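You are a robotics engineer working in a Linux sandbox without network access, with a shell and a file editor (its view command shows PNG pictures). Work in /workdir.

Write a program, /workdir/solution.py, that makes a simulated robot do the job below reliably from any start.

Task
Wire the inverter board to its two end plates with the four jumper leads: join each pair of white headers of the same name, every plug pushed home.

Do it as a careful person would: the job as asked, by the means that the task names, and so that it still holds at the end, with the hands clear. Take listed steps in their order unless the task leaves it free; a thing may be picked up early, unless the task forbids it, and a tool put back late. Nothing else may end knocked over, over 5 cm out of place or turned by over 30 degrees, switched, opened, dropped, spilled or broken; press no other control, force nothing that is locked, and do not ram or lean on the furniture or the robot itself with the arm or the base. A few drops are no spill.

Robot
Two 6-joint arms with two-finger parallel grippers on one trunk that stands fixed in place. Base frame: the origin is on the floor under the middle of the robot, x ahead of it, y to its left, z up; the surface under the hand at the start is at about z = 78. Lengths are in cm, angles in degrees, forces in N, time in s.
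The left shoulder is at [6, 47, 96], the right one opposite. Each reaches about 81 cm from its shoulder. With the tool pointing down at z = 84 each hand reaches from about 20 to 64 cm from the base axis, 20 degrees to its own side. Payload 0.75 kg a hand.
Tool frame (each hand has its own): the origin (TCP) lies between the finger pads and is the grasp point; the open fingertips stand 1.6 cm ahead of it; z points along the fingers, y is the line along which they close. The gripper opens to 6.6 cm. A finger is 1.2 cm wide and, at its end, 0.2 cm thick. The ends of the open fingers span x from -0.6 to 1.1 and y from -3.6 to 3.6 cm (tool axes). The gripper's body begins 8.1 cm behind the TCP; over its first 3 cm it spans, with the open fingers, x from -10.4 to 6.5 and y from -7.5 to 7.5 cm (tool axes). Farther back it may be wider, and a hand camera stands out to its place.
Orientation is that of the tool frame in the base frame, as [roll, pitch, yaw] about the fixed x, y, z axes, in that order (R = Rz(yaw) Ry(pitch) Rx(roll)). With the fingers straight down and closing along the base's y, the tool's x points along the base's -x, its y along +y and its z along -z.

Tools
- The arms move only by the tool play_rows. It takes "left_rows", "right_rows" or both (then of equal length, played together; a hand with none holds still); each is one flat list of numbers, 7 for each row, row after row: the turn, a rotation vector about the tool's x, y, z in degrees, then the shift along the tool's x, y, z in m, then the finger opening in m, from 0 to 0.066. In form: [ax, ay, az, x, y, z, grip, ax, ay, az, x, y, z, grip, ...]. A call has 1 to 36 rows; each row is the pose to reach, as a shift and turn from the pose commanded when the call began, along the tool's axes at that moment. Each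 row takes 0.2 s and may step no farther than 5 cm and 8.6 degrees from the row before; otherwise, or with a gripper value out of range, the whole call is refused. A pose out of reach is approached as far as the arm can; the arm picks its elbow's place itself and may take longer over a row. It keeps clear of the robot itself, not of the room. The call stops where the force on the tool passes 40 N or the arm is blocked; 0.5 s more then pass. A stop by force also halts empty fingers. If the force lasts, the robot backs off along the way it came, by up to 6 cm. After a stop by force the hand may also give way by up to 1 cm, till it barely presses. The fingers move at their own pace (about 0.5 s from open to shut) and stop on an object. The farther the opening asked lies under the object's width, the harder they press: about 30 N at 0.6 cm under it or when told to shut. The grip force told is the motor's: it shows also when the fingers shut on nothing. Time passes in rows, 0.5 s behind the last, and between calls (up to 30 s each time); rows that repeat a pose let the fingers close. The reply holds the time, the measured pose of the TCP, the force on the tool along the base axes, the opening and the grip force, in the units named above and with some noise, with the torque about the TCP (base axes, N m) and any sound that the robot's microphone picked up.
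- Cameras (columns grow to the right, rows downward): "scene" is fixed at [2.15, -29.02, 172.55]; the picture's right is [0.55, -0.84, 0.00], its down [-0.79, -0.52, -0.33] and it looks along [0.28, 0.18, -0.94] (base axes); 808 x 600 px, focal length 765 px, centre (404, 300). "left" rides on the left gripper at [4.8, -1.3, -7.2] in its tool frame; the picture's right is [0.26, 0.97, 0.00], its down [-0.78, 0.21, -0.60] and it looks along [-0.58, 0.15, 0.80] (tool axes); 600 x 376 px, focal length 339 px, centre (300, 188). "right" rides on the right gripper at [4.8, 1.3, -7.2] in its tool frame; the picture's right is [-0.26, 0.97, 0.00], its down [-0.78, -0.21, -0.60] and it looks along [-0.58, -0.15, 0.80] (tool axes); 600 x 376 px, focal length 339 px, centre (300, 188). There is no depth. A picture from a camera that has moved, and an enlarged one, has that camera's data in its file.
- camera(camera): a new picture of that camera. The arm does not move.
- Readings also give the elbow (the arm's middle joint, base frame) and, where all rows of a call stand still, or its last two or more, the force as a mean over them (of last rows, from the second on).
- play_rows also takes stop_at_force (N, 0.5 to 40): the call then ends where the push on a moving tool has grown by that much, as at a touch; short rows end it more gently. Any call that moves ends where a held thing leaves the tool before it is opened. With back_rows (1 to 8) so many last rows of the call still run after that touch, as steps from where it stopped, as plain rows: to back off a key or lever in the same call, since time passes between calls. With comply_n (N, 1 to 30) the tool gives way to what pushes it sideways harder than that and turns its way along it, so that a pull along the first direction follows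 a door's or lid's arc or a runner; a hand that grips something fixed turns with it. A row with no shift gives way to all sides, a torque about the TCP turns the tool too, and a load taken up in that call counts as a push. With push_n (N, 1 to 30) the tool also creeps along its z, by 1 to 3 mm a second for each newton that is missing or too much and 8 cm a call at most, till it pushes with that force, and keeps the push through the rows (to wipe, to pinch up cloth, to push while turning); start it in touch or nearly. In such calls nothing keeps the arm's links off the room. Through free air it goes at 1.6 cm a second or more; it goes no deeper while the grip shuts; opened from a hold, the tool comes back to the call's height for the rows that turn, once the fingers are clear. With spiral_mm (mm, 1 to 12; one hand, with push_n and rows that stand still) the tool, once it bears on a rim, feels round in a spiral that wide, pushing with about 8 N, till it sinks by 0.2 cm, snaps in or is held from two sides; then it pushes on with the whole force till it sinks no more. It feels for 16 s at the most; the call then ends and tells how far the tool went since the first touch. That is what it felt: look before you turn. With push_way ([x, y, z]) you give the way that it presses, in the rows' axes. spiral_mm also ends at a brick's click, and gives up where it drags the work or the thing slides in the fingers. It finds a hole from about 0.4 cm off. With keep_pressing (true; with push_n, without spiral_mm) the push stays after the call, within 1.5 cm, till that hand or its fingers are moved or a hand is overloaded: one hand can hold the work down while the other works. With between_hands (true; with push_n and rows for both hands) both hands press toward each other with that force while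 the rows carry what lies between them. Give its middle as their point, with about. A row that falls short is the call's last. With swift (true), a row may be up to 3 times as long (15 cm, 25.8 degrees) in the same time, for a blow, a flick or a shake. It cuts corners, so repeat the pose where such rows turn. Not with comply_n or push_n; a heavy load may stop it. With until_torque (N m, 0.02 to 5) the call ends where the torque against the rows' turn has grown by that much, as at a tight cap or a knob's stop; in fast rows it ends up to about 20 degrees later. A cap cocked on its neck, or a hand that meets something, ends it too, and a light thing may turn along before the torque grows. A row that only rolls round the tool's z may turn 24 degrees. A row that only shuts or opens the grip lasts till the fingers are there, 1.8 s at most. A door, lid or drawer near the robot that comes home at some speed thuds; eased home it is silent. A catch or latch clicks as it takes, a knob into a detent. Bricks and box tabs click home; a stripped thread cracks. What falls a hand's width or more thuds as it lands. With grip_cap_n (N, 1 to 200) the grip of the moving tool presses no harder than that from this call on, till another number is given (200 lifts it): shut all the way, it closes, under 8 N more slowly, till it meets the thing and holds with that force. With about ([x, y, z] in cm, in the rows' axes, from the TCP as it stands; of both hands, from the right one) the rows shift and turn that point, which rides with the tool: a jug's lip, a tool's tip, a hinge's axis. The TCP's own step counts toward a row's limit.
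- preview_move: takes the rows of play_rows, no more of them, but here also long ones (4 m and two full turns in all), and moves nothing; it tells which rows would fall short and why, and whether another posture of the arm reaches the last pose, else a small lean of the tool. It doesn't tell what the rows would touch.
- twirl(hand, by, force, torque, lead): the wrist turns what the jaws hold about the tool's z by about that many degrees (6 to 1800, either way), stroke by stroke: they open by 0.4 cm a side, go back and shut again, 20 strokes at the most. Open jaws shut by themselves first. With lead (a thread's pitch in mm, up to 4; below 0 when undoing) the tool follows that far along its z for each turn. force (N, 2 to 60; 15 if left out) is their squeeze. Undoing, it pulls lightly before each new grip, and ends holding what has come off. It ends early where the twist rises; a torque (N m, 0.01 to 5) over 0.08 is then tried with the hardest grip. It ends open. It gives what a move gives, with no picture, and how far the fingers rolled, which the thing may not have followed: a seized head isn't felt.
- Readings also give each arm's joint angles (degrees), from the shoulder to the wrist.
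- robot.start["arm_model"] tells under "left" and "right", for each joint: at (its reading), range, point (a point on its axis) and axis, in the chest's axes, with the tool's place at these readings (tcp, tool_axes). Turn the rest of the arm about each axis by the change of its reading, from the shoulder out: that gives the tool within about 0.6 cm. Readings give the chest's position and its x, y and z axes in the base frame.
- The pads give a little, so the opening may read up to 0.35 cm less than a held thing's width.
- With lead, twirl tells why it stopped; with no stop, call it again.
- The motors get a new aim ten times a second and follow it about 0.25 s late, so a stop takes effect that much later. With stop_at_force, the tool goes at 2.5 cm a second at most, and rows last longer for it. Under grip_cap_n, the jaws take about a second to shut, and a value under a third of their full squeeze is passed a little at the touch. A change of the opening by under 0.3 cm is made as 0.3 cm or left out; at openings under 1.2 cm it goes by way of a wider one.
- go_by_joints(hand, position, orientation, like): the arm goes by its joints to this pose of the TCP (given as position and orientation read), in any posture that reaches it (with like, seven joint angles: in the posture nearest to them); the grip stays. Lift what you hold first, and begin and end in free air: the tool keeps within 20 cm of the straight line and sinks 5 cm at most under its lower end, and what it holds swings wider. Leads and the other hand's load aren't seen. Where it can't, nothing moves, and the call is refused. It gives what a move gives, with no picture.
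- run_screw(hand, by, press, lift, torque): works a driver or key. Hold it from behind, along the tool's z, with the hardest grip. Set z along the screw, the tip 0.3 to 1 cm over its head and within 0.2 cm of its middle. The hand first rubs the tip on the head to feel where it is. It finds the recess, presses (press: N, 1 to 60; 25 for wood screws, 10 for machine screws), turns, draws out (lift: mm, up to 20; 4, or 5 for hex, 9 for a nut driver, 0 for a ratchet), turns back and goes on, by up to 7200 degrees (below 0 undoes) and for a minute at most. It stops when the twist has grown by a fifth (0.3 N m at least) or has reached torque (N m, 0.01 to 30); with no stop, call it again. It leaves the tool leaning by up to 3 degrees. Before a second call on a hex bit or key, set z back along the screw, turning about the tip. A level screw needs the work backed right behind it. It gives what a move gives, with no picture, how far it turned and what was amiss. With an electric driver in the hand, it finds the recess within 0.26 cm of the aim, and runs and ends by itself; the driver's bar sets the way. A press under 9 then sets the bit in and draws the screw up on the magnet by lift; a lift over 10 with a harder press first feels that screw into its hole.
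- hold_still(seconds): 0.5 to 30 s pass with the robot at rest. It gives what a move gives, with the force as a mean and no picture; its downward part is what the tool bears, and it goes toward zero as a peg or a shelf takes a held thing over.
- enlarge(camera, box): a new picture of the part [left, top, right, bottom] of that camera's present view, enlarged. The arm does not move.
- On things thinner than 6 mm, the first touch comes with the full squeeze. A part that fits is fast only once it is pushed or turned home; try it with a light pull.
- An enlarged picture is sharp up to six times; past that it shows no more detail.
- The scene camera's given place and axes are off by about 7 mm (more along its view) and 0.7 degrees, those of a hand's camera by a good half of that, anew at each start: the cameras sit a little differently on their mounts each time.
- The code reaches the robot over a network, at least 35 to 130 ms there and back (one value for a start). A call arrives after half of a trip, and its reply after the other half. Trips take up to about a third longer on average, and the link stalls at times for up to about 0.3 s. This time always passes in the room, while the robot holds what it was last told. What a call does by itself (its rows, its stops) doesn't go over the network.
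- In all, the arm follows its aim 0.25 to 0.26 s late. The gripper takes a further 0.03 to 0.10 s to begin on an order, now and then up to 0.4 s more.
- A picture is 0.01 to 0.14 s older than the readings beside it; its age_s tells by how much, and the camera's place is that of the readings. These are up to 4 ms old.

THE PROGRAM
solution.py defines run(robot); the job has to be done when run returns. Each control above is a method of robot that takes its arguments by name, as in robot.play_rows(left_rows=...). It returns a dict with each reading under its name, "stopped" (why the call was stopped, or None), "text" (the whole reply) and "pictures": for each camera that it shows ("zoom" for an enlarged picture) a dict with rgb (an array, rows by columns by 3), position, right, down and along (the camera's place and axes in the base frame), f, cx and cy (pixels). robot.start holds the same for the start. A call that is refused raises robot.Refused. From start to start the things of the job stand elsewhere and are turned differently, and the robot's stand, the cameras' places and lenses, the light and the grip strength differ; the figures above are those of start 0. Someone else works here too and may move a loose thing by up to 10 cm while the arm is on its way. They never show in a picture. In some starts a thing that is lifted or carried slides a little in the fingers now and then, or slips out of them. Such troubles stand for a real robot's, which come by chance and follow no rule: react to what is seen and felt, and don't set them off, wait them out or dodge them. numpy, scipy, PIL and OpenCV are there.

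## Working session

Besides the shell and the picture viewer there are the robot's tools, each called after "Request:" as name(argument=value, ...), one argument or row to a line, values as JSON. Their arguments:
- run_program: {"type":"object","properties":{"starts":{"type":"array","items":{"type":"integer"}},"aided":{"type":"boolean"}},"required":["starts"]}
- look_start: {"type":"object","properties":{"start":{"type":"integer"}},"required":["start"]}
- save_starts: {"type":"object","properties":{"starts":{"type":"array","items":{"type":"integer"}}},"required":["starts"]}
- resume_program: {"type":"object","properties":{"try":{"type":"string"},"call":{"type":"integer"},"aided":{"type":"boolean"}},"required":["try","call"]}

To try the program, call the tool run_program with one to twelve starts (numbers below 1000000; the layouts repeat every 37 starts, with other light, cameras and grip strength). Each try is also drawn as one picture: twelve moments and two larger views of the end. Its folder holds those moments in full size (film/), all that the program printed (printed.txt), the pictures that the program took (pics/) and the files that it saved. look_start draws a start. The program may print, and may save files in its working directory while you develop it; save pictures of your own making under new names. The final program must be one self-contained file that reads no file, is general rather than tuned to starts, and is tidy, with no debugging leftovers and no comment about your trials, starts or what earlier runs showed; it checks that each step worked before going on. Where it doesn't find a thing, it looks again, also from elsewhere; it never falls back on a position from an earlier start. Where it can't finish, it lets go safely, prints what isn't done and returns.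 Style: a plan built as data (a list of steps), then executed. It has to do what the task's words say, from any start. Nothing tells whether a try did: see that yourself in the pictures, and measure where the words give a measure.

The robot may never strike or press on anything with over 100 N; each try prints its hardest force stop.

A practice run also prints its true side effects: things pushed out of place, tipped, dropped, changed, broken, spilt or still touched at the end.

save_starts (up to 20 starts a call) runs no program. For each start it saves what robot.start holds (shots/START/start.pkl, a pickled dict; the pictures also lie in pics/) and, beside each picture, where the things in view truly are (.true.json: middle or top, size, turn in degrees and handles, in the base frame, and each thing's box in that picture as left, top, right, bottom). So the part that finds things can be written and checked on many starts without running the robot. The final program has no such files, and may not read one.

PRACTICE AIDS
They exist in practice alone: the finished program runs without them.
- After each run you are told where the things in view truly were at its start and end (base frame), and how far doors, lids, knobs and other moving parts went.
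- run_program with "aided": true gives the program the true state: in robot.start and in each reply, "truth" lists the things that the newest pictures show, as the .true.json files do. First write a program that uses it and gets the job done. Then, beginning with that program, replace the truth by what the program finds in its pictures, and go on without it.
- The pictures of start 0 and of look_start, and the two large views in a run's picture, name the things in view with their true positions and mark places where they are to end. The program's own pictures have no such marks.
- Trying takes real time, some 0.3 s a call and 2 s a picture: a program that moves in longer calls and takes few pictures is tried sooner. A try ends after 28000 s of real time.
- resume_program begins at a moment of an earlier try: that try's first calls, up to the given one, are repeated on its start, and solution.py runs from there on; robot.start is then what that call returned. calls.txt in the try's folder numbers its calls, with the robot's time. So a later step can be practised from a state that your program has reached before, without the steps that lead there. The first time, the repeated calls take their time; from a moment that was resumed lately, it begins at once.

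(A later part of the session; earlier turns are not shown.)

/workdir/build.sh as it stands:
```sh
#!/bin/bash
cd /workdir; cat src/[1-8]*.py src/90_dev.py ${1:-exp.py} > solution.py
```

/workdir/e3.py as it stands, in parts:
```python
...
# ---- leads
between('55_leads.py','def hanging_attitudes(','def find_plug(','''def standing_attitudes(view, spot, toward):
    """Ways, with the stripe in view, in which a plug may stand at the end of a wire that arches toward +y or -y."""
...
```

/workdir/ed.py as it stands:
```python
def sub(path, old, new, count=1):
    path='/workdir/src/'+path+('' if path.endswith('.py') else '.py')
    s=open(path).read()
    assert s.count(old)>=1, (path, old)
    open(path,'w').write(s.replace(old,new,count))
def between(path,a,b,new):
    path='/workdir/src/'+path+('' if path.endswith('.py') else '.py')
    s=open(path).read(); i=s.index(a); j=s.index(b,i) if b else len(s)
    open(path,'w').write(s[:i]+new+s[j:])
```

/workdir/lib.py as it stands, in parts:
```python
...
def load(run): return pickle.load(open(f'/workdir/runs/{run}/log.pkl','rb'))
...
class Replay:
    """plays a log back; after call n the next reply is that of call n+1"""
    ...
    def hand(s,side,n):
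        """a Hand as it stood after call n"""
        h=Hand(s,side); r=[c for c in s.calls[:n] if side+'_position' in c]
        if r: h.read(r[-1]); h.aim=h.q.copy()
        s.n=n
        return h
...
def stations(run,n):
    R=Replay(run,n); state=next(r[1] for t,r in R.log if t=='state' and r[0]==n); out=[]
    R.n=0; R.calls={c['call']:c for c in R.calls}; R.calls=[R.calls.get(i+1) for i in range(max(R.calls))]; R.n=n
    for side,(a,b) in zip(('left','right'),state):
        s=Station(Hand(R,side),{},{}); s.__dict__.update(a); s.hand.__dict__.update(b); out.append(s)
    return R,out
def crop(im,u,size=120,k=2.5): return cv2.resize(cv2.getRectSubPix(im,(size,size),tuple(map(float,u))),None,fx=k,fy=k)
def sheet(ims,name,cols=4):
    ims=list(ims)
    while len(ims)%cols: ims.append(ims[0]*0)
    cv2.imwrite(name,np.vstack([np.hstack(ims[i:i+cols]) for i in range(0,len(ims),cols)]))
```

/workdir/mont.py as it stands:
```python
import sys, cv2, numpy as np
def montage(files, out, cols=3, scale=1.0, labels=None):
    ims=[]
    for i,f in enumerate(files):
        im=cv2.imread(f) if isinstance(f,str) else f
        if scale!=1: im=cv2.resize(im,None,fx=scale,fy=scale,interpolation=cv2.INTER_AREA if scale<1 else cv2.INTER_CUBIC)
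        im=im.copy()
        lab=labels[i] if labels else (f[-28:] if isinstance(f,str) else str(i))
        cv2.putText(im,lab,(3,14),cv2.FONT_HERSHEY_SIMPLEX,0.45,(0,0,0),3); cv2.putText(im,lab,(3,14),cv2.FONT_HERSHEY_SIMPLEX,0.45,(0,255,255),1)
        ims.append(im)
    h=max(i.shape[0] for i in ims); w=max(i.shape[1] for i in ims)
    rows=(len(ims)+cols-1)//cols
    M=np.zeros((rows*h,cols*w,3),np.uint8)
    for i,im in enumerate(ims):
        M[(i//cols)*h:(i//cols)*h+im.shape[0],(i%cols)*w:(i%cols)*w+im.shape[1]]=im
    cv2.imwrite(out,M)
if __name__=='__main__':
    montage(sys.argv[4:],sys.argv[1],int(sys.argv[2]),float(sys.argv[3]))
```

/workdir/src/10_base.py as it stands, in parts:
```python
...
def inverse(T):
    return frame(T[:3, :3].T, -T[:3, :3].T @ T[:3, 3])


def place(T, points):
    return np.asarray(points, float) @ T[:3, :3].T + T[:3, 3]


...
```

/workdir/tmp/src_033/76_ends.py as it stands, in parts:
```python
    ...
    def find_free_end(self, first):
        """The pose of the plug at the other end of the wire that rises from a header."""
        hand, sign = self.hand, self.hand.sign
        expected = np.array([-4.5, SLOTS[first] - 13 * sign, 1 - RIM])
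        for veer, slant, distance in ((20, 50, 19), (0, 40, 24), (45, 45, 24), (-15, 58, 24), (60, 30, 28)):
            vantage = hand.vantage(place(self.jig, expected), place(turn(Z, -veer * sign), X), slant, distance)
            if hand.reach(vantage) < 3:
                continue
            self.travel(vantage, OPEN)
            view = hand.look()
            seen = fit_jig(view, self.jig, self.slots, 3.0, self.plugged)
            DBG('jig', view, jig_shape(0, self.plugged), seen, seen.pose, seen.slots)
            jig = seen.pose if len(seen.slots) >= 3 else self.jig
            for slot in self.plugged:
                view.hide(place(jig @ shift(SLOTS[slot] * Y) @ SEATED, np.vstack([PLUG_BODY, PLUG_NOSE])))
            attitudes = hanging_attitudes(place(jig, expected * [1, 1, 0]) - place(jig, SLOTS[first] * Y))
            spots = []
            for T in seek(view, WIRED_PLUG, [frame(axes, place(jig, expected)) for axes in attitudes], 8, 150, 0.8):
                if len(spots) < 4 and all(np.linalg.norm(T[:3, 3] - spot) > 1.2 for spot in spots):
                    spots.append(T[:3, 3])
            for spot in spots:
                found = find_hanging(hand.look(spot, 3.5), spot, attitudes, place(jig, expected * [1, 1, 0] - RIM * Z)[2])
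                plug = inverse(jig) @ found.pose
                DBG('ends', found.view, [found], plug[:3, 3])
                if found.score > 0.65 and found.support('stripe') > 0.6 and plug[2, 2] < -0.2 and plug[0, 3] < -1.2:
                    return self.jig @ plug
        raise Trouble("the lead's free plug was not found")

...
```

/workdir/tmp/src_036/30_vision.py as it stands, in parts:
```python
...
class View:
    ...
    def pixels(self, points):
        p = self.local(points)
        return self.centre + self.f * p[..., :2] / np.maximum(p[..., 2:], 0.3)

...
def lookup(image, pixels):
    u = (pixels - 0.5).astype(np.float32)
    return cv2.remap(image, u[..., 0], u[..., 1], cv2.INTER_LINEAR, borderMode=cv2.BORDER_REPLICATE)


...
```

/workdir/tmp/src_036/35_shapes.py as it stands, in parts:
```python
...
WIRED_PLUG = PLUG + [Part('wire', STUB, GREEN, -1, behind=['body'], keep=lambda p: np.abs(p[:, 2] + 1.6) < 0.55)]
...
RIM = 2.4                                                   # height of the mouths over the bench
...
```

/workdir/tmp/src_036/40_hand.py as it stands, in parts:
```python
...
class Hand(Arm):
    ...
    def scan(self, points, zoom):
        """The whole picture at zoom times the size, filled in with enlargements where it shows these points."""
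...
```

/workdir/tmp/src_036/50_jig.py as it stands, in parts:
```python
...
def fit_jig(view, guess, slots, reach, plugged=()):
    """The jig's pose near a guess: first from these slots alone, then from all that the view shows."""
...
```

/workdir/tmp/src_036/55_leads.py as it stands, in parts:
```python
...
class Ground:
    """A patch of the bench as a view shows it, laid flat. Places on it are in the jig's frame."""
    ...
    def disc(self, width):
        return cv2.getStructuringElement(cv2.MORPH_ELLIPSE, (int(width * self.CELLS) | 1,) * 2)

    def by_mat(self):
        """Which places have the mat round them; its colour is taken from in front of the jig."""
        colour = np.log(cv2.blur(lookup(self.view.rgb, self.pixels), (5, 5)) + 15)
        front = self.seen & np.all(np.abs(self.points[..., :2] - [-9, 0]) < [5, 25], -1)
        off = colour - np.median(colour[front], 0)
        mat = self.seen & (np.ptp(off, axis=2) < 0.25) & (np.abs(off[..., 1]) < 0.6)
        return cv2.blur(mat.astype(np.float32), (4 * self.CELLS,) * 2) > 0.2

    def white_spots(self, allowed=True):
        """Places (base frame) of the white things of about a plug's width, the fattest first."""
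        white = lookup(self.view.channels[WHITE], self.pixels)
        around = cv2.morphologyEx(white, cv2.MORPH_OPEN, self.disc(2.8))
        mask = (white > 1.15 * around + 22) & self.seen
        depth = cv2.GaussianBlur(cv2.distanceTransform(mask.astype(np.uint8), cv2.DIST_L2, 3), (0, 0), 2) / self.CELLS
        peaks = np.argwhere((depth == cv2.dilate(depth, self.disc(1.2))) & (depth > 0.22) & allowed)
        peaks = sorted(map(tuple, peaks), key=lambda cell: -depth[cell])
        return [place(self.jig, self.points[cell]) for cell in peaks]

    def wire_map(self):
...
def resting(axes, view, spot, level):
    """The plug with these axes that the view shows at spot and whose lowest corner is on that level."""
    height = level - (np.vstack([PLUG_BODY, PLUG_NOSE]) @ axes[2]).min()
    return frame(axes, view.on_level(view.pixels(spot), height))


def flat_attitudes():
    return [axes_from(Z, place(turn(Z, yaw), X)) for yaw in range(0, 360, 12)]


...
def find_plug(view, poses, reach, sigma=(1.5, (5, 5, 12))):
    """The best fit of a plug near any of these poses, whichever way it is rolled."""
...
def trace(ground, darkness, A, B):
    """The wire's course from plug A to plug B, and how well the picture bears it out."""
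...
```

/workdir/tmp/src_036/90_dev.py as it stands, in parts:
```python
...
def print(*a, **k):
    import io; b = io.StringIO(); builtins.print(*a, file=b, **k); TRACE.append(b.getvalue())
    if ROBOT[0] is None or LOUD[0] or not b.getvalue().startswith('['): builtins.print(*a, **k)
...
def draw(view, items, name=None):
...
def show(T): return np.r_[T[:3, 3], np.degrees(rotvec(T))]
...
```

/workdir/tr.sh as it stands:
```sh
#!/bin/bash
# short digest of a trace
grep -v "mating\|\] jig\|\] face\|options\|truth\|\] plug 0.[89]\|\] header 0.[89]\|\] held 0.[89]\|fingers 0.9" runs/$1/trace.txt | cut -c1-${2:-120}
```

View /workdir/tmp/m.jpg

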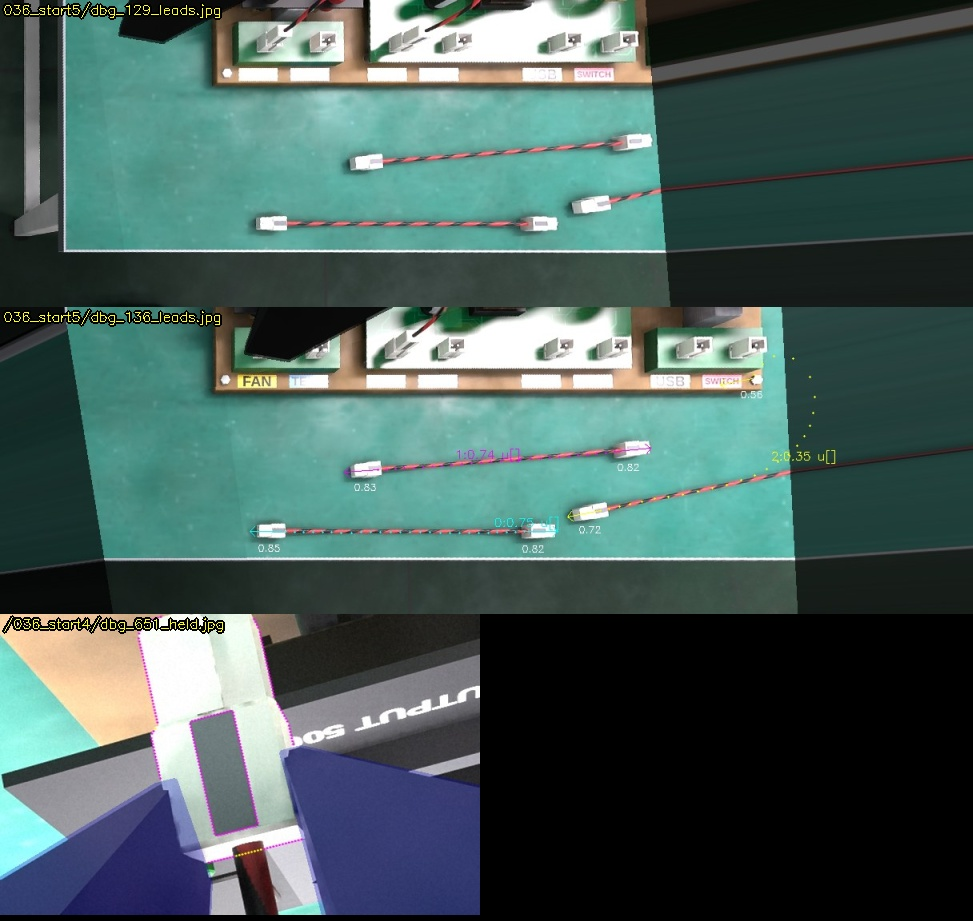

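```bash
cd /workdir && cat > t13.py <<'E'
from lib import *
run,n=sys.argv[1],int(sys.argv[2])
R=Replay(run); calls={c['call']:c for c in R.calls}
k=n
while calls[k]['name']!='camera': k-=1
R,S=stations(run,k-1); s=S[calls[k]['args']['camera']=='right']
area = place(s.jig, list(itertools.product(range(-16, 3, 2), range(-38, 39, 2), [-RIM])))
view=s.hand.scan(area,3); found=fit_jig(view,s.jig,s.slots,3.0,s.plugged); jig=found.pose; print(found.slots,show(jig))
g=Ground(view,jig,(-24,10),(-44,44),0.3)
off=(g.points[...,0]<-3.0)|(np.abs(g.points[...,1])>21)
m=g.by_mat(); print(m.mean())
print([place(inverse(jig),p)[:2].round(1) for p in g.white_spots(off&m)])
im=lookup(view.rgb,g.pixels)[:,:,::-1].clip(0,255).astype(np.uint8); im[~m]//=3
cv2.imwrite('tmp/m.jpg',im[::-1,::-1])
for p in g.white_spots(off&m)[:8]:
    level=p[2]-g.height-RIM
    b=find_plug(view,[resting(a,view,p,level) for a in flat_attitudes()],0.8); print(place(inverse(jig),p),b.score,b.parts)
E
python t13.py 036_start5 129
```

```text
[0, 1, 2, 3, 4, 5] [55.93  2.35 82.08 -3.02  1.75  5.56]
0.27953057110628343
[array([-14.8,   8.9]), array([-14.8,  10.3]), array([-14.8,   8.2]), array([-14.8,   6.3]), array([-14.8,   0.9]), array([-14.8,  13.3]), array([-14.9,   2.4]), array([-15.1,  16. ]), array([-12. ,  -8.4]), array([-15.2,  17.4]), array([-8.7,  9.1]), array([ -7.1, -11.6]), array([-13.5,  -4.3]), array([-13.5,  16.4]), array([-15.3,  -2.4])]
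[-14.75   8.94  -2.1 ] 0.2727272727272727 {'body': np.float64(0.07142857142857142), 'nose': np.float64(0.4444444444444444), 'stripe': np.float64(0.4), 'wire': np.float64(0.5)}
[-14.75  10.31  -2.1 ] 0.1836734693877551 {'body': np.float64(0.35294117647058826), 'nose': np.float64(0.3333333333333333), 'stripe': np.float64(0.0), 'wire': np.float64(0.0)}
[-14.75   8.19  -2.1 ] 0.14583333333333334 {'body': np.float64(0.3125), 'nose': np.float64(0.2222222222222222), 'stripe': np.float64(0.0), 'wire': np.float64(0.0)}
[-14.75   6.31  -2.1 ] 0.25 {'body': np.float64(0.0), 'nose': np.float64(0.4444444444444444), 'stripe': np.float64(0.4), 'wire': np.float64(0.5)}
[-14.81   0.88  -2.1 ] 0.24324324324324326 {'body': np.float64(0.09090909090909091), 'nose': np.float64(0.375), 'stripe': np.float64(0.3333333333333333), 'wire': np.float64(0.5)}
[-14.81  13.31  -2.1 ] 0.18 {'body': np.float64(0.3333333333333333), 'nose': np.float64(0.3333333333333333), 'stripe': np.float64(0.0), 'wire': np.float64(0.0)}
[-14.88   2.44  -2.1 ] 0.23684210526315788 {'body': np.float64(0.09090909090909091), 'nose': np.float64(0.375), 'stripe': np.float64(0.3), 'wire': np.float64(0.5)}
[-15.12  16.    -2.1 ] 0.2692307692307692 {'body': np.float64(0.375), 'nose': np.float64(0.18181818181818182), 'stripe': np.float64(0.25), 'wire': np.float64(0.375)}
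```

```bash
cd /workdir && sed -i 's/\[:8\]:/[8:14]:/' t13.py && cat >> t13.py <<'E'
ims=[]
for p in g.white_spots(off&m)[8:14]:
    level=p[2]-g.height-RIM
    b=find_plug(view,[resting(a,view,p,level) for a in flat_attitudes()],0.8)
    ims.append(crop(draw(view,[(WIRED_PLUG,b.pose)]),view.pixels(p),120,2.5))
sheet(ims,'tmp/m2.jpg',6)
E
python t13.py 036_start5 129 | tail -6 | sed 's/np.float64//g' | cut -c1-200; python mont.py tmp/m3.jpg 1 0.8 tmp/m.jpg tmp/m2.jpg
```

```text
[-12.    -8.44  -2.1 ] 0.7666666666666667 {'body': (1.0), 'nose': (1.0), 'stripe': (0.8333333333333334), 'wire': (0.5)}
[-15.19  17.44  -2.1 ] 0.25925925925925924 {'body': (0.058823529411764705), 'nose': (0.4166666666666667), 'stripe': (0.3333333333333333), 'wire': (0.5)}
[-8.69  9.13 -2.1 ] 0.7380952380952381 {'body': (1.0), 'nose': (1.0), 'stripe': (0.6), 'wire': (0.5)}
[ -7.06 -11.56  -2.1 ] 0.7586206896551724 {'body': (0.9090909090909091), 'nose': (1.0), 'stripe': (1.0), 'wire': (0.5)}
[-13.5   -4.31  -2.1 ] 0.7297297297297297 {'body': (0.8461538461538461), 'nose': (1.0), 'stripe': (1.0), 'wire': (0.25)}
[-13.5   16.38  -2.1 ] 0.7547169811320755 {'body': (1.0), 'nose': (1.0), 'stripe': (0.8333333333333334), 'wire': (0.25)}
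```

View /workdir/tmp/m3.jpg

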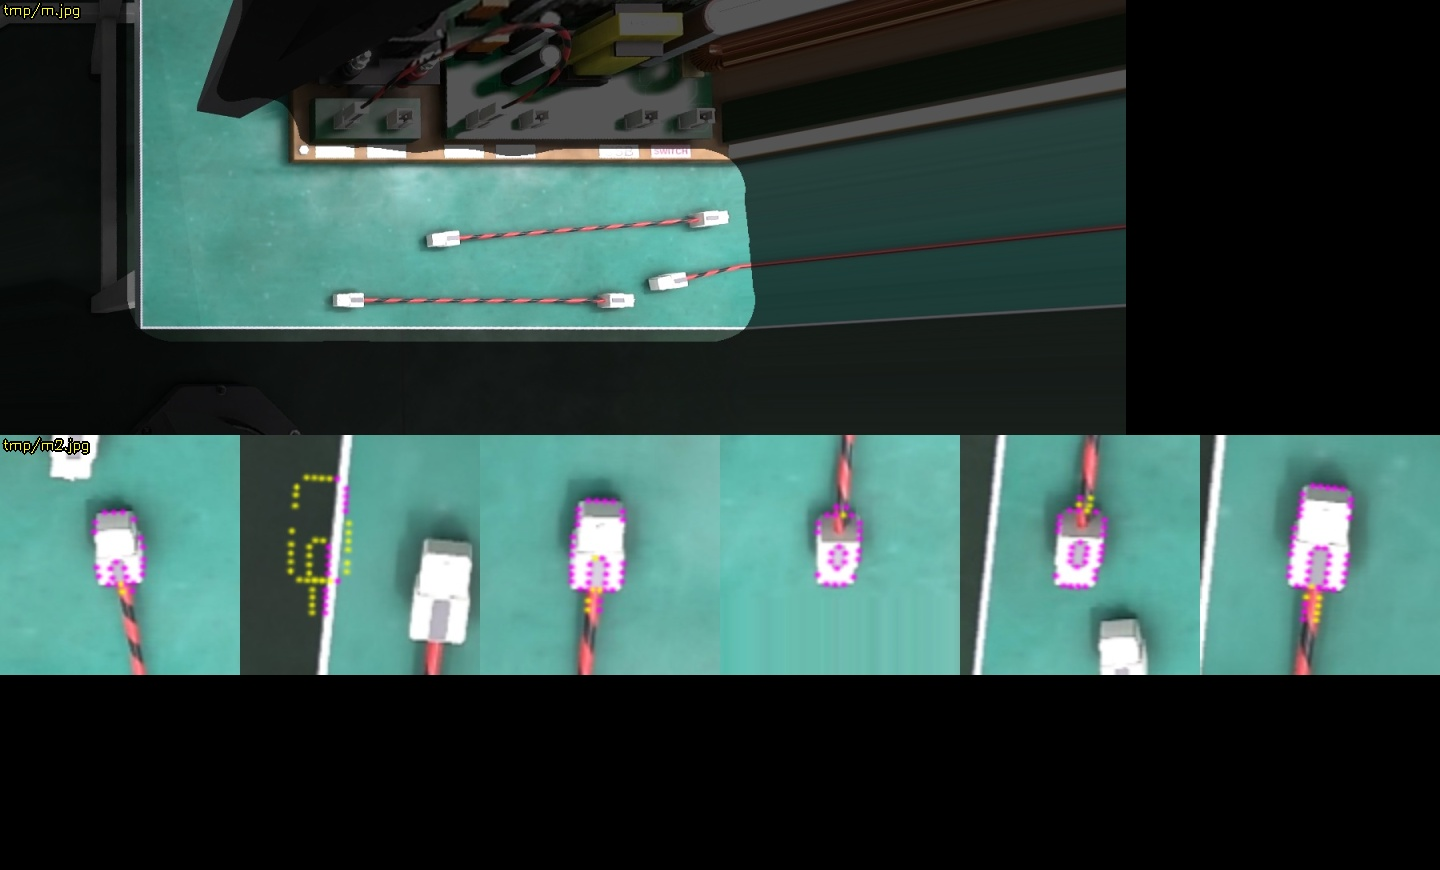

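```bash
cd /workdir && python - <<'E'
from ed import *
sub('55_leads',"around = cv2.morphologyEx(white, cv2.MORPH_OPEN, self.disc(2.8))","around = cv2.morphologyEx(cv2.morphologyEx(white, cv2.MORPH_CLOSE, self.disc(0.7)), cv2.MORPH_OPEN, self.disc(2.8))")
sub('55_leads',"""        peaks = sorted(map(tuple, peaks), key=lambda cell: -depth[cell])
        return [place(self.jig, self.points[cell]) for cell in peaks]
""","""        spots = []
        for cell in sorted(map(tuple, peaks), key=lambda cell: -depth[cell]):
            if all(np.linalg.norm(self.points[cell] - spot) > 0.6 for spot in spots):
                spots.append(self.points[cell])
        return [place(self.jig, spot) for spot in spots]
""")
E
python t13.py 036_start5 129 2>&1 | head -3 | cut -c1-400; ./build.sh; cat > st.sh <<'E'
#!/bin/bash
# one line a run: troubles and call count
for d in runs/$1_*; do echo "$d $(grep -ac TROUBLE $d/trace.txt) troubles, last $(grep -a '^\[' $d/trace.txt | tail -1 | cut -c1-6)"; grep -a TROUBLE $d/trace.txt | cut -c1-100; done
E
chmod +x st.sh
```

```text
[0, 1, 2, 3, 4, 5] [55.93  2.35 82.08 -3.02  1.75  5.56]
0.27953057110628343
[array([-12. ,  -8.8]), array([-13.5,  -4.3]), array([-8.7,  8.9]), array([ -7.1, -11.8]), array([-13.5,  16.2])]
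```

Request:
run_program(
  starts=[4,2,3,6,7,8,18,27],
)

```text
start 4: the program ran to its end; ended at 628 s after 524 calls; force stops 1, the hardest at 40 N; side effects: none; picture: runs/037_start4/film.png
truly, at the start (base frame, cm): jumper lead middle [42.8, -4.6, 78.2]; white jumper plug middle [44.8, 5.6, 78.4], turned 169.0 degrees; white jumper plug middle [40.7, -14.9, 78.4], turned -11.0 degrees; jumper lead middle [44.8, -27.2, 78.2]; white jumper plug middle [45.2, -16.7, 78.4], turned 178.0 degrees; white jumper plug middle [44.4, -37.6, 78.4], turned -2.0 degrees; jumper lead middle [48.2, 0.3, 78.2]; white jumper plug middle [47.9, 10.8, 78.4], turned -179.0 degrees; white jumper plug middle [48.5, -10.2, 78.4], turned 1.0 degrees; jumper lead middle [49.7, -31.1, 78.2]; white jumper plug middle [46.1, -21.2, 78.4], turned -160.0 degrees; white jumper plug middle [53.3, -40.9, 78.4], turned 20.0 degrees; wiring chart middle [68.1, -3.5, 84.2], turned -90.0 degrees; route card middle [68.8, -23.0, 78.1], turned -87.0 degrees; ink pad middle [74.0, 13.8, 78.8], turned -90.0 degrees
truly, at the end (base frame, cm): jumper lead middle [54.6, 0.0, 85.5]; white jumper plug middle [53.8, 5.0, 80.7], turned -90.0 degrees; white jumper plug middle [53.8, -5.0, 80.7], turned -89.0 degrees; jumper lead middle [54.6, -25.9, 85.5]; white jumper plug middle [53.8, -21.0, 80.7], turned -91.0 degrees; white jumper plug middle [53.8, -31.0, 80.7], turned -90.0 degrees; jumper lead middle [54.6, -4.0, 85.5]; white jumper plug middle [53.8, 1.0, 80.7], turned -91.0 degrees; white jumper plug middle [53.8, -9.0, 80.7], turned -90.0 degrees; jumper lead middle [54.5, -22.0, 85.6]; white jumper plug middle [53.8, -17.0, 80.7], turned -90.0 degrees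; white jumper plug middle [53.8, -27.0, 80.7], turned -90.0 degrees; ink pad middle [74.0, 13.8, 78.8], turned -90.0 degrees; red rocker switch of the inverter in work middle [76.8, -38.3, 79.8], turned to -11.0 degrees (shut -11.0, open 11.0); wiring chart middle [68.1, -3.5, 84.2], turned -90.0 degrees; outlet plate of the inverter in work middle [78.8, -41.5, 79.1], turned 90.0 degrees
truly, parts that move: red rocker switch of the inverter in work turns from -11 (shut) to 11 (open) degrees: -11 at the start, -11 to -11 on the way, -11 at the end; fan rotor of the leaning inverter of the left stac turns from 0 (shut) to 360 (open) degrees: 0 at the start, 0 to 0 on the way, 0 at the end; fan rotor of the flat inverter of the left stack turns from 0 (shut) to 360 (open) degrees: 0 at the start, 0 to 0 on the way, 0 at the end

start 2: the program ran to its end; ended at 530 s after 474 calls; force stops 2, the hardest at 40 N; side effects: none; picture: runs/037_start2/film.png
truly, at the start (base frame, cm): jumper lead middle [31.4, 13.4, 78.2]; white jumper plug middle [30.7, 23.8, 78.4], turned -176.0 degrees; white jumper plug middle [32.1, 2.9, 78.4], turned 4.0 degrees; jumper lead middle [35.5, -17.0, 78.2]; white jumper plug middle [32.4, -7.0, 78.4], turned -163.0 degrees; white jumper plug middle [38.7, -27.0, 78.4], turned 18.0 degrees; jumper lead middle [37.2, 17.1, 78.2]; white jumper plug middle [37.9, 27.5, 78.4], turned 176.0 degrees; white jumper plug middle [36.4, 6.6, 78.4], turned -4.0 degrees; jumper lead middle [36.4, -8.6, 78.2]; white jumper plug middle [35.8, 1.9, 78.4], turned -177.0 degrees; white jumper plug middle [37.0, -19.1, 78.4], turned 4.0 degrees; route card middle [58.8, -8.0, 78.1], turned -87.0 degrees; wiring chart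 middle [58.1, 11.5, 84.2], turned -90.0 degrees; red rocker switch of the inverter in work middle [66.8, -23.3, 79.8], turned to -11.0 degrees (shut -11.0, open 11.0); terminal knob middle [69.8, -8.4, 79.1], turned -89.0 degrees
truly, at the end (base frame, cm): jumper lead middle [44.7, 14.9, 85.5]; white jumper plug middle [43.8, 20.0, 80.7], turned -90.0 degrees; white jumper plug middle [43.8, 10.0, 80.7], turned -90.0 degrees; jumper lead middle [44.5, -11.0, 85.6]; white jumper plug middle [43.8, -6.0, 80.7], turned -90.0 degrees; white jumper plug middle [43.8, -16.0, 80.7], turned -91.0 degrees; jumper lead middle [44.6, 11.0, 85.6]; white jumper plug middle [43.8, 16.0, 80.8], turned -90.0 degrees; white jumper plug middle [43.8, 6.0, 80.7], turned -90.0 degrees; jumper lead middle [44.3, -7.0, 85.6]; white jumper plug middle [43.8, -2.0, 80.7], turned -90.0 degrees; white jumper plug middle [43.8, -12.0, 80.7], turned -90.0 degrees; ink pad middle [64.0, 28.8, 78.8], turned -90.0 degrees; wiring chart middle [58.1, 11.5, 84.2], turned -90.0 degrees
truly, parts that move: red rocker switch of the inverter in work turns from -11 (shut) to 11 (open) degrees: -11 at the start, -11 to -11 on the way, -11 at the end; fan rotor of the leaning inverter of the left stac turns from 0 (shut) to 360 (open) degrees: 0 at the start, 0 to 0 on the way, 0 at the end

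start 3: the program ran to its end; ended at 479 s after 406 calls; force stops 0; side effects: none; picture: runs/037_start3/film.png
truly, at the start (base frame, cm): jumper lead middle [29.0, 11.1, 78.2]; white jumper plug middle [29.0, 21.6, 78.4], turned -180.0 degrees; white jumper plug middle [29.1, 0.6, 78.4], turned 0.0 degrees; jumper lead middle [29.8, -22.6, 78.2]; white jumper plug middle [26.9, -12.5, 78.4], turned -164.0 degrees; white jumper plug middle [32.7, -32.6, 78.4], turned 16.0 degrees; jumper lead middle [35.0, 14.5, 78.2]; white jumper plug middle [36.3, 24.9, 78.4], turned 173.0 degrees; white jumper plug middle [33.7, 4.1, 78.4], turned -7.0 degrees; jumper lead middle [30.4, -18.0, 78.4]; white jumper plug middle [31.4, -7.6, 78.4], turned 175.0 degrees; white jumper plug middle [29.3, -28.4, 78.4], turned -6.0 degrees; wiring chart middle [53.1, 6.5, 84.2], turned -90.0 degrees; route card middle [53.8, -13.0, 78.1], turned -87.0 degrees; terminal knob middle [57.7, 13.5, 79.1], turned -90.0 degrees; fan plate of the leaning inverter of the left stac middle [61.4, 11.1, 79.8], turned -90.0 degrees
truly, at the end (base frame, cm): jumper lead middle [39.8, 9.7, 85.2]; white jumper plug middle [38.8, 15.0, 80.7], turned -91.0 degrees; white jumper plug middle [38.8, 5.0, 80.7], turned -91.0 degrees; jumper lead middle [39.7, -15.9, 85.5]; white jumper plug middle [38.8, -11.0, 80.7], turned -90.0 degrees; white jumper plug middle [38.8, -21.0, 80.7], turned -90.0 degrees; jumper lead middle [39.6, 6.0, 85.5]; white jumper plug middle [38.8, 11.0, 80.7], turned -90.0 degrees; white jumper plug middle [38.8, 1.0, 80.7], turned -90.0 degrees; jumper lead middle [39.5, -11.9, 85.5]; white jumper plug middle [38.8, -7.0, 80.7], turned -90.0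 degrees; white jumper plug middle [38.8, -17.0, 80.7], turned -91.0 degrees; ink pad middle [59.0, 23.8, 78.8], turned -90.0 degrees; wiring chart middle [53.1, 6.5, 84.2], turned -90.0 degrees; red rocker switch of the inverter in work middle [61.8, -28.3, 79.8], turned to -11.0 degrees (shut -11.0, open 11.0); terminal knob middle [57.7, 13.5, 79.1], turned -90.0 degrees
truly, parts that move: red rocker switch of the inverter in work turns from -11 (shut) to 11 (open) degrees: -11 at the start, -11 to -11 on the way, -11 at the end

start 6: the program ran to its end; ended at 606 s after 542 calls; force stops 1, the hardest at 40 N; side effects: none; picture: runs/037_start6/film.png
truly, at the start (base frame, cm): jumper lead middle [38.2, 3.7, 78.2]; white jumper plug middle [38.6, 14.2, 78.4], turned 179.0 degrees; white jumper plug middle [37.7, -6.7, 78.4], turned -3.0 degrees; jumper lead middle [43.0, -26.6, 78.2]; white jumper plug middle [40.6, -16.4, 78.4], turned -167.0 degrees; white jumper plug middle [45.4, -36.8, 78.4], turned 13.0 degrees; jumper lead middle [40.4, 9.7, 78.2]; white jumper plug middle [38.4, 19.9, 78.4], turned -167.0 degrees; white jumper plug middle [42.3, -0.6, 78.4], turned 11.0 degrees; jumper lead middle [40.9, -13.1, 78.3]; white jumper plug middle [39.3, -2.7, 78.4], turned -171.0 degrees; white jumper plug middle [42.5, -23.4, 78.7], turned 9.0 degrees; route card middle [63.8, -18.0, 78.1], turned -87.0 degrees; wiring chart middle [63.1, 1.5, 84.2], turned -90.0 degrees; terminal knob middle [68.5, -7.6, 79.1], turned -90.0 degrees
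truly, at the end (base frame, cm): jumper lead middle [49.8, 1.0, 85.5]; white jumper plug middle [48.8, 6.0, 80.7], turned -90.0 degrees; white jumper plug middle [48.8, -4.0, 80.7], turned -90.0 degrees; jumper lead middle [49.6, -17.0, 85.6]; white jumper plug middle [48.8, -12.0, 80.7], turned -90.0 degrees; white jumper plug middle [48.8, -22.0, 80.7], turned -90.0 degrees; jumper lead middle [49.8, 5.0, 85.4]; white jumper plug middle [48.8, 10.0, 80.7], turned -89.0 degrees; white jumper plug middle [48.8, 0.0, 80.7], turned -90.0 degrees; jumper lead middle [49.7, -21.0, 85.5]; white jumper plug middle [48.8, -16.0, 80.7], turned -91.0 degrees; white jumper plug middle [48.8, -26.0, 80.7], turned -90.0 degrees; ink pad middle [69.0, 18.8, 78.8], turned -90.0 degrees; wiring chart middle [63.1, 1.5, 84.2], turned -90.0 degrees; outlet plate of the inverter in work middle [73.8, -36.5, 79.1], turned 90.0 degrees
truly, parts that move: red rocker switch of the inverter in work turns from -11 (shut) to 11 (open) degrees: -11 at the start, -11 to -11 on the way, -11 at the end

start 7: the program ran to its end; ended at 524 s after 477 calls; force stops 4, the hardest at 45 N; side effects: none; picture: runs/037_start7/film.png
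truly, at the start (base frame, cm): jumper lead middle [27.4, 21.4, 78.2]; white jumper plug middle [29.2, 31.8, 78.4], turned 170.0 degrees; white jumper plug middle [25.6, 11.1, 78.4], turned -10.0 degrees; jumper lead middle [30.0, -12.4, 78.2]; white jumper plug middle [28.6, -2.0, 78.4], turned -173.0 degrees; white jumper plug middle [31.3, -22.8, 78.4], turned 7.0 degrees; jumper lead middle [32.6, 21.2, 78.2]; white jumper plug middle [32.4, 31.7, 78.4], turned -179.0 degrees; white jumper plug middle [32.8, 10.7, 78.4], turned 1.0 degrees; jumper lead middle [34.3, -10.9, 78.2]; white jumper plug middle [31.9, -0.7, 78.4], turned -167.0 degrees; white jumper plug middle [36.7, -21.2, 78.4], turned 13.0 degrees; wiring chart middle [53.1, 16.5, 84.2], turned -90.0 degrees; ink pad middle [59.0, 33.8, 78.8], turned -90.0 degrees; terminal knob middle [57.8, 23.5, 79.1], turned -90.0 degrees; fan plate of the leaning inverter of the left stac middle [61.4, 21.1, 79.8], turned -90.0 degrees
truly, at the end (base frame, cm): jumper lead middle [39.7, 19.9, 85.7]; white jumper plug middle [38.9, 25.0, 81.0], turned -90.0 degrees; white jumper plug middle [38.8, 15.0, 80.7], turned -91.0 degrees; jumper lead middle [39.7, -6.0, 85.5]; white jumper plug middle [38.8, -1.0, 80.7], turned -90.0 degrees; white jumper plug middle [38.8, -11.0, 80.7], turned -90.0 degrees; jumper lead middle [39.5, 15.9, 85.7]; white jumper plug middle [38.8, 21.0, 80.8], turned -90.0 degrees; white jumper plug middle [38.8, 11.0, 80.7], turned -90.0 degrees; jumper lead middle [39.5, -1.9, 85.6]; white jumper plug middle [38.8, 3.0, 80.7], turned -90.0 degrees; white jumper plug middle [38.8, -7.0, 80.7], turned -90.0 degrees; ink pad middle [59.0, 33.8, 78.8], turned -90.0 degrees; wiring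 chart middle [53.1, 16.5, 84.2], turned -90.0 degrees; terminal knob middle [57.8, 23.5, 79.1], turned -90.0 degrees; red rocker switch of the inverter in work middle [61.8, -18.3, 79.8], turned to -11.0 degrees (shut -11.0, open 11.0)
truly, parts that move: red rocker switch of the inverter in work turns from -11 (shut) to 11 (open) degrees: -11 at the start, -11 to -11 on the way, -11 at the end

start 8: the program ran to its end; ended at 533 s after 465 calls; force stops 0; side effects: none; picture: runs/037_start8/film.png
truly, at the start (base frame, cm): jumper lead middle [37.3, 13.4, 78.2]; white jumper plug middle [38.2, 23.8, 78.4], turned 175.0 degrees; white jumper plug middle [36.3, 2.9, 78.4], turned -5.0 degrees; jumper lead middle [36.8, -20.7, 78.2]; white jumper plug middle [37.9, -10.3, 78.4], turned 174.0 degrees; white jumper plug middle [35.7, -31.2, 78.4], turned -6.0 degrees; jumper lead middle [41.3, 11.9, 78.2]; white jumper plug middle [41.8, 22.4, 78.4], turned 177.0 degrees; white jumper plug middle [40.8, 1.4, 78.4], turned -3.0 degrees; jumper lead middle [43.8, -3.5, 78.2]; white jumper plug middle [44.0, 7.0, 78.4], turned 179.0 degrees; white jumper plug middle [43.6, -14.0, 78.4], turned -1.0 degrees; wiring chart middle [63.1, 6.5, 84.2], turned -90.0 degrees; route card middle [63.8, -13.0, 78.1], turned -87.0 degrees; terminal knob middle [67.7, 13.5, 79.1], turned -90.0 degrees; ink pad middle [69.0, 23.8, 78.8], turned -90.0 degrees
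truly, at the end (base frame, cm): jumper lead middle [49.6, 6.0, 85.6]; white jumper plug middle [48.8, 11.0, 80.7], turned -90.0 degrees; white jumper plug middle [48.8, 1.0, 80.7], turned -90.0 degrees; jumper lead middle [49.6, -16.0, 85.5]; white jumper plug middle [48.8, -11.0, 80.7], turned -90.0 degrees; white jumper plug middle [48.8, -21.0, 80.7], turned -90.0 degrees; jumper lead middle [49.7, 9.9, 85.5]; white jumper plug middle [48.8, 15.0, 80.7], turned -90.0 degrees; white jumper plug middle [48.8, 5.0, 80.7], turned -90.0 degrees; jumper lead middle [49.3, -12.0, 85.6]; white jumper plug middle [48.8, -7.0, 80.7], turned -90.0 degrees; white jumper plug middle [48.8, -17.0, 80.7], turned -90.0 degrees; ink pad middle [69.0, 23.8, 78.8], turned -90.0 degrees; wiring chart middle [63.1, 6.5, 84.2], turned -90.0 degrees; terminal knob middle [67.7, 13.5, 79.1], turned -90.0 degrees
truly, parts that move: red rocker switch of the inverter in work turns from -11 (shut) to 11 (open) degrees: -11 at the start, -11 to -11 on the way, -11 at the end; fan rotor of the leaning inverter of the left stac turns from 0 (shut) to 360 (open) degrees: 0 at the start, 0 to 0 on the way, 0 at the end
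first_end ('right', 1): the plug is out of reach
first_end ('right', 1): the right hand cannot reach [ 43.7 -10.1  86.3]
first_end ('right', 1): the right hand cannot reach [43.9 -9.8 86.6]
right hand, drawing back: the right hand cannot reach [44.  -9.5 86.9]
right hand, drawing back: the right hand cannot reach [44.1 -9.3 87.3]
first_end ('right', 1): the plug is out of reach

start 18: the program ran to its end; ended at 532 s after 462 calls; force stops 0; side effects: none; picture: runs/037_start18/film.png
truly, at the start (base frame, cm): jumper lead middle [36.8, 22.4, 78.2]; white jumper plug middle [38.1, 32.8, 78.4], turned 173.0 degrees; white jumper plug middle [35.4, 12.0, 78.4], turned -7.0 degrees; jumper lead middle [39.7, -8.4, 78.2]; white jumper plug middle [39.0, 2.1, 78.4], turned -176.0 degrees; white jumper plug middle [40.3, -18.8, 78.4], turned 4.0 degrees; jumper lead middle [40.7, 21.9, 78.2]; white jumper plug middle [42.1, 32.3, 78.4], turned 173.0 degrees; white jumper plug middle [39.4, 11.5, 78.4], turned -7.0 degrees; jumper lead middle [44.3, -8.3, 78.2]; white jumper plug middle [43.1, 2.1, 78.4], turned -174.0 degrees; white jumper plug middle [45.4, -18.8, 78.4], turned 6.0 degrees; route card middle [63.8, -3.0, 78.1], turned -87.0 degrees; wiring chart middle [63.1, 16.5, 84.2], turned -90.0 degrees; terminal knob middle [68.5, 7.4, 79.1], turned -90.0 degrees; red rocker switch of the inverter in work middle [71.8, -18.3, 79.8], turned to -11.0 degrees (shut -11.0, open 11.0)
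truly, at the end (base frame, cm): jumper lead middle [49.4, 15.9, 85.6]; white jumper plug middle [48.8, 21.0, 80.7], turned -90.0 degrees; white jumper plug middle [48.8, 11.0, 80.7], turned -89.0 degrees; jumper lead middle [49.5, -5.9, 85.6]; white jumper plug middle [48.8, -1.0, 80.7], turned -90.0 degrees; white jumper plug middle [48.8, -11.0, 80.7], turned -90.0 degrees; jumper lead middle [49.6, 19.9, 85.5]; white jumper plug middle [48.8, 25.0, 80.7], turned -90.0 degrees; white jumper plug middle [48.8, 15.0, 80.7], turned -90.0 degrees; jumper lead middle [49.4, -2.0, 85.6]; white jumper plug middle [48.8, 3.0, 80.7], turned -90.0 degrees; white jumper plug middle [48.8, -7.0, 80.7], turned -90.0 degrees; ink pad middle [69.0, 33.8, 78.8], turned -90.0 degrees; red rocker switch of the inverter in work middle [71.8, -18.3, 79.8], turned to -11.0 degrees (shut -11.0, open 11.0); wiring chart middle [63.1, 16.5, 84.2], turned -90.0 degrees; outlet plate of the inverter in work middle [73.8, -21.5, 79.1], turned 90.0 degrees
truly, parts that move: red rocker switch of the inverter in work turns from -11 (shut) to 11 (open) degrees: -11 at the start, -11 to -11 on the way, -11 at the end; fan rotor of the flat inverter of the left stack turns from 0 (shut) to 360 (open) degrees: 0 at the start, 0 to 0 on the way, 0 at the end

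start 27: the program ran to its end; ended at 519 s after 422 calls; force stops 0; side effects: none; picture: runs/037_start27/film.png
truly, at the start (base frame, cm): jumper lead middle [25.8, 8.9, 78.2]; white jumper plug middle [26.1, 19.4, 78.4], turned 178.0 degrees; white jumper plug middle [25.5, -1.6, 78.4], turned -2.0 degrees; jumper lead middle [35.3, -19.0, 78.3]; white jumper plug middle [30.0, -10.0, 78.7], turned -149.0 degrees; jumper lead middle [31.6, 13.2, 78.2]; white jumper plug middle [33.8, 23.5, 78.4], turned 168.0 degrees; white jumper plug middle [29.4, 3.0, 78.4], turned -12.0 degrees; jumper lead middle [29.0, -6.5, 78.3]; white jumper plug middle [25.7, 3.4, 78.7], turned -161.0 degrees; white jumper plug middle [32.3, -16.5, 78.4], turned 18.0 degrees; wiring chart middle [53.1, 11.5, 84.2], turned -90.0 degrees; route card middle [53.8, -8.0, 78.1], turned -87.0 degrees; ink pad middle [59.0, 28.8, 78.8], turned -90.0 degrees; fan plate of the leaning inverter of the left stac middle [61.4, 16.1, 79.8], turned -90.0 degrees; fan rotor of the leaning inverter of the left stac middle [62.7, 16.1, 80.4], turned to 0.0 degrees (shut 0.0, open 360.0)
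truly, at the end (base frame, cm): jumper lead middle [39.3, 10.8, 85.6]; white jumper plug middle [38.8, 16.0, 80.7], turned -90.0 degrees; white jumper plug middle [38.8, 6.0, 80.7], turned -90.0 degrees; jumper lead middle [39.6, -11.0, 85.6]; white jumper plug middle [38.8, -6.0, 80.7], turned -90.0 degrees; white jumper plug middle [38.8, -16.0, 80.7], turned -90.0 degrees; jumper lead middle [39.4, 14.9, 85.6]; white jumper plug middle [38.8, 20.0, 80.7], turned -90.0 degrees; white jumper plug middle [38.8, 10.0, 80.7], turned -90.0 degrees; jumper lead middle [39.4, -7.0, 85.6]; white jumper plug middle [38.8, -2.0, 80.7], turned -90.0 degrees; white jumper plug middle [38.8, -12.0, 80.7], turned -90.0 degrees; ink pad middle [59.0, 28.8, 78.8], turned -90.0 degrees; wiring chart middle [53.1, 11.5, 84.2], turned -90.0 degrees; red rocker switch of the inverter in work middle [61.8, -23.3, 79.8], turned to -11.0 degrees (shut -11.0, open 11.0); outlet plate of the inverter in work middle [63.8, -26.5, 79.1], turned 90.0 degrees
truly, parts that move: fan rotor of the leaning inverter of the left stac turns from 0 (shut) to 360 (open) degrees: 0 at the start, 0 to 0 on the way, 0 at the end; red rocker switch of the inverter in work turns from -11 (shut) to 11 (open) degrees: -11 at the start, -11 to -11 on the way, -11 at the end; fan rotor of the flat inverter of the left stack turns from 0 (shut) to 360 (open) degrees: 0 at the start, 0 to 0 on the way, 0 at the end
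first_end ('left', 1): a lead of the other side lies on top
```

```bash
cd /workdir && ./tr.sh 037_start7 130 | awk -F'[][]' '$2>=50 && $2<=110 || $2>=440' | head -60; cat > stops.py <<'E'
import pickle,sys,glob
for d in sorted(glob.glob(f'/workdir/runs/{sys.argv[1]}_*')):
    tr=[l for l in open(d+'/trace.txt') if l.startswith('[')]
    for t,r in pickle.load(open(d+'/log.pkl','rb')):
        if isinstance(r,dict) and r.get('stopped'):
            prev=[l for l in tr if int(l[1:l.index(']')])<=r['call']-1][-1]
            print(d.split('/')[-1],r['call'],r['stopped'][:60],'| after',prev[:40].strip())
E
python stops.py 037
```

```text
[57] tip [ 0.02 -0.37  0.74] [-6.04  8.92  0.62] 0.96 38 [-5.5  5.2  3.6]
[59] tip [-0.02 -0.07  0.54] [-6.22  9.14  0.41] 0.96 38 [ 2.2 -3.9  1.6]
[61] tip [0.16 0.03 0.11] [-6.01  8.57  0.46] 0.95 38 [-0.5  1.3  7.9]
[66] tip [-0.28 -0.16  0.66] [-6.26  9.09  0.37] 0.95 38 [-0.6 -1.7  4. ]
[68] tip [-0.13  0.    0.01] [-5.93  8.66  0.55] 0.95 38 [-1.6  4.9  4.1]
[71] tip [-0.02 -0.01 -0.18] [-4.95 11.1  -0.39] 0.95 36 [-9.4  6.8 13.5]
[73] tip [-0.   -0.   -0.28] [-0.59  5.49 -1.19] 0.88 30 [-2.7  0.3 12.3]
[75] tip [-0.04 -0.02 -0.34] [ 0.19  0.86 -1.05] 0.8 29 [-3.3  0.4 12.7]
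[77] tip [ 0.14  0.02 -0.33] [ 0.33  0.62 -0.12] 0.71 27 [-11.7  10.2  20.8]
[77] pushed 4 False
[79] tip [ 0.14  0.03 -0.42] [0.1  2.62 0.35] 0.65 23 [-12.4  11.3  27.1]
[79] pushed 9 False
[81] tip [ 0.12  0.03 -0.48] [ 0.11  4.31 -0.07] 0.59 22 [-8.4  3.2 31.1]
[81] pushed 14 False
[83] tip [ 0.07  0.02 -0.49] [-0.12  5.12 -0.33] 0.65 21 [-6.9  9.7 36.6]
[83] pushed 19 False
[85] tip [ 0.    0.01 -0.49] [-0.04  5.46 -0.73] 0.63 20 [-2.4  0.4  0.8]
[85] pushed 24 False
[87] tip [ 0.02  0.01 -0.49] [ 0.09  5.58 -0.54] 0.67 20 [-1.5 -1.7 -0.4]
[87] pushed 28 False
[92] seat 0.72 [ 0.01 -0.13  0.35 -0.45  6.32  0.19] 0.0 [0.72 0.63 0.62 0.66] [ 85.84 183.89 185.46]
[97] renew 0.45 0.24 [-0.26 -0.2   0.02 -0.23 -0.35 -0.1 ]
[100] ends [(array([35.59, 10.26, 79.8 ]), array([-0.46, -0.48, -0.75]), array([-0.89,  0.22,  0.41]), 0.95)] [-3.21  5.06 -1.51]
[100] grasp 0.37 48 8
[102] grasp 0.46 55 0
[109] landed [-0.08  0.05 -0.08]
[110] grip 0.94 32.9
[440] tip [-0.06  0.29  0.05] [ 6.24  8.94 -0.58] 0.95 47 [ 4.6 10.6 -0.1]
[443] tip [ 0.05  0.   -0.02] [ 4.94 11.53 -0.26] 0.95 44 [-2.5 -5.9  5.9]
[445] tip [ 0.01 -0.   -0.26] [ 5.51  9.86 -0.63] 0.95 44 [4.2 8.6 2.7]
[447] tip [ 0.09 -0.01 -0.33] [-1.09 -0.14 -0.41] 0.95 44 [ -8.4 -21.5  10.2]
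[449] tip [ 0.02  0.   -0.44] [-1.51  0.89 -0.17] 0.95 42 [-4.   1.1 11.2]
[449] pushed 4 False
[451] tip [ 0.05 -0.   -0.65] [-0.51  0.16 -0.2 ] 0.95 42 [-0.2 -0.7 11.1]
[451] pushed 9 False
[453] tip [ 0.07 -0.01 -0.89] [ 0.09  0.16 -0.22] 0.95 42 [ 0.4 -0.6 16.8]
[453] pushed 14 True
[458] seat 0.94 [-0.1  -0.04 -0.04  0.01  0.85 -0.28] 0.0 [0.94 0.7  0.71 0.66] [ 73.45 156.37 155.67]
[464] seat 0.78 [-0.13 -0.05  0.12 -0.05  0.55 -0.  ] 0.0 [0.78 0.77 0.63 0.63] [ 91.18 188.65 189.41]
[465] seat 0.87 [-0.01  0.   -0.04  0.3  -1.75 -0.36] 0.1 [0.84 0.87 0.73 0.65] [ 91.41 190.89 190.87]
[466] seat 0.83 [-0.07  0.03  0.07 -0.27  2.16 -0.25] 0.0 [0.83 0.79 0.73 0.65] [ 95.83 192.13 197.41]
[467] seat 0.85 [-0.1   0.04  0.08  0.23 -0.33 -0.09] 0.0 [0.85 0.79 0.65 0.64] [ 91.84 191.13 189.56]
[473] seat 0.77 [-0.06 -0.04  0.08 -0.56  3.37 -0.42] 0.3 [0.64 0.67 0.68 0.77] [ 92.15 198.69 194.33]
[474] seat 0.88 [-0.07 -0.02  0.08 -0.21  2.85 -0.07] 0.1 [0.69 0.88 0.83 0.69] [ 94.47 200.5  201.48]
[475] seat 0.86 [-0.   -0.   -0.01 -0.24 -1.8  -0.19] 0.1 [0.85 0.86 0.75 0.72] [ 95.6  201.82 201.63]
[476] seat 0.81 [-0.    0.   -0.02 -0.89 -1.67  0.21] 0.1 [0.79 0.81 0.74 0.64] [ 94.21 196.13 190.23]
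037_start2 162 stopped in row 5 (left hand): the force on the tool passed i | after [161] pushed 19 True
037_start2 164 stopped in row 5 (left hand): the force on the tool passed i | after [163] pushed 24 True
037_start4 234 stopped in row 5 (left hand): the force on the tool passed i | after [233] pushed 19 True
037_start6 80 stopped in row 3 (left hand): the force on the tool passed i | after [79] pushed 24 True
037_start7 84 stopped in row 2 (left hand): the force on the tool passed i | after [83] pushed 19 False
037_start7 86 stopped in row 5 (left hand): the force on the tool passed i | after [85] pushed 24 False
037_start7 206 stopped in row 4 (left hand): the force on the tool passed i | after [205] pushed 19 True
037_start7 208 stopped in row 5 (left hand): the force on the tool passed i | after [207] pushed 24 True
```

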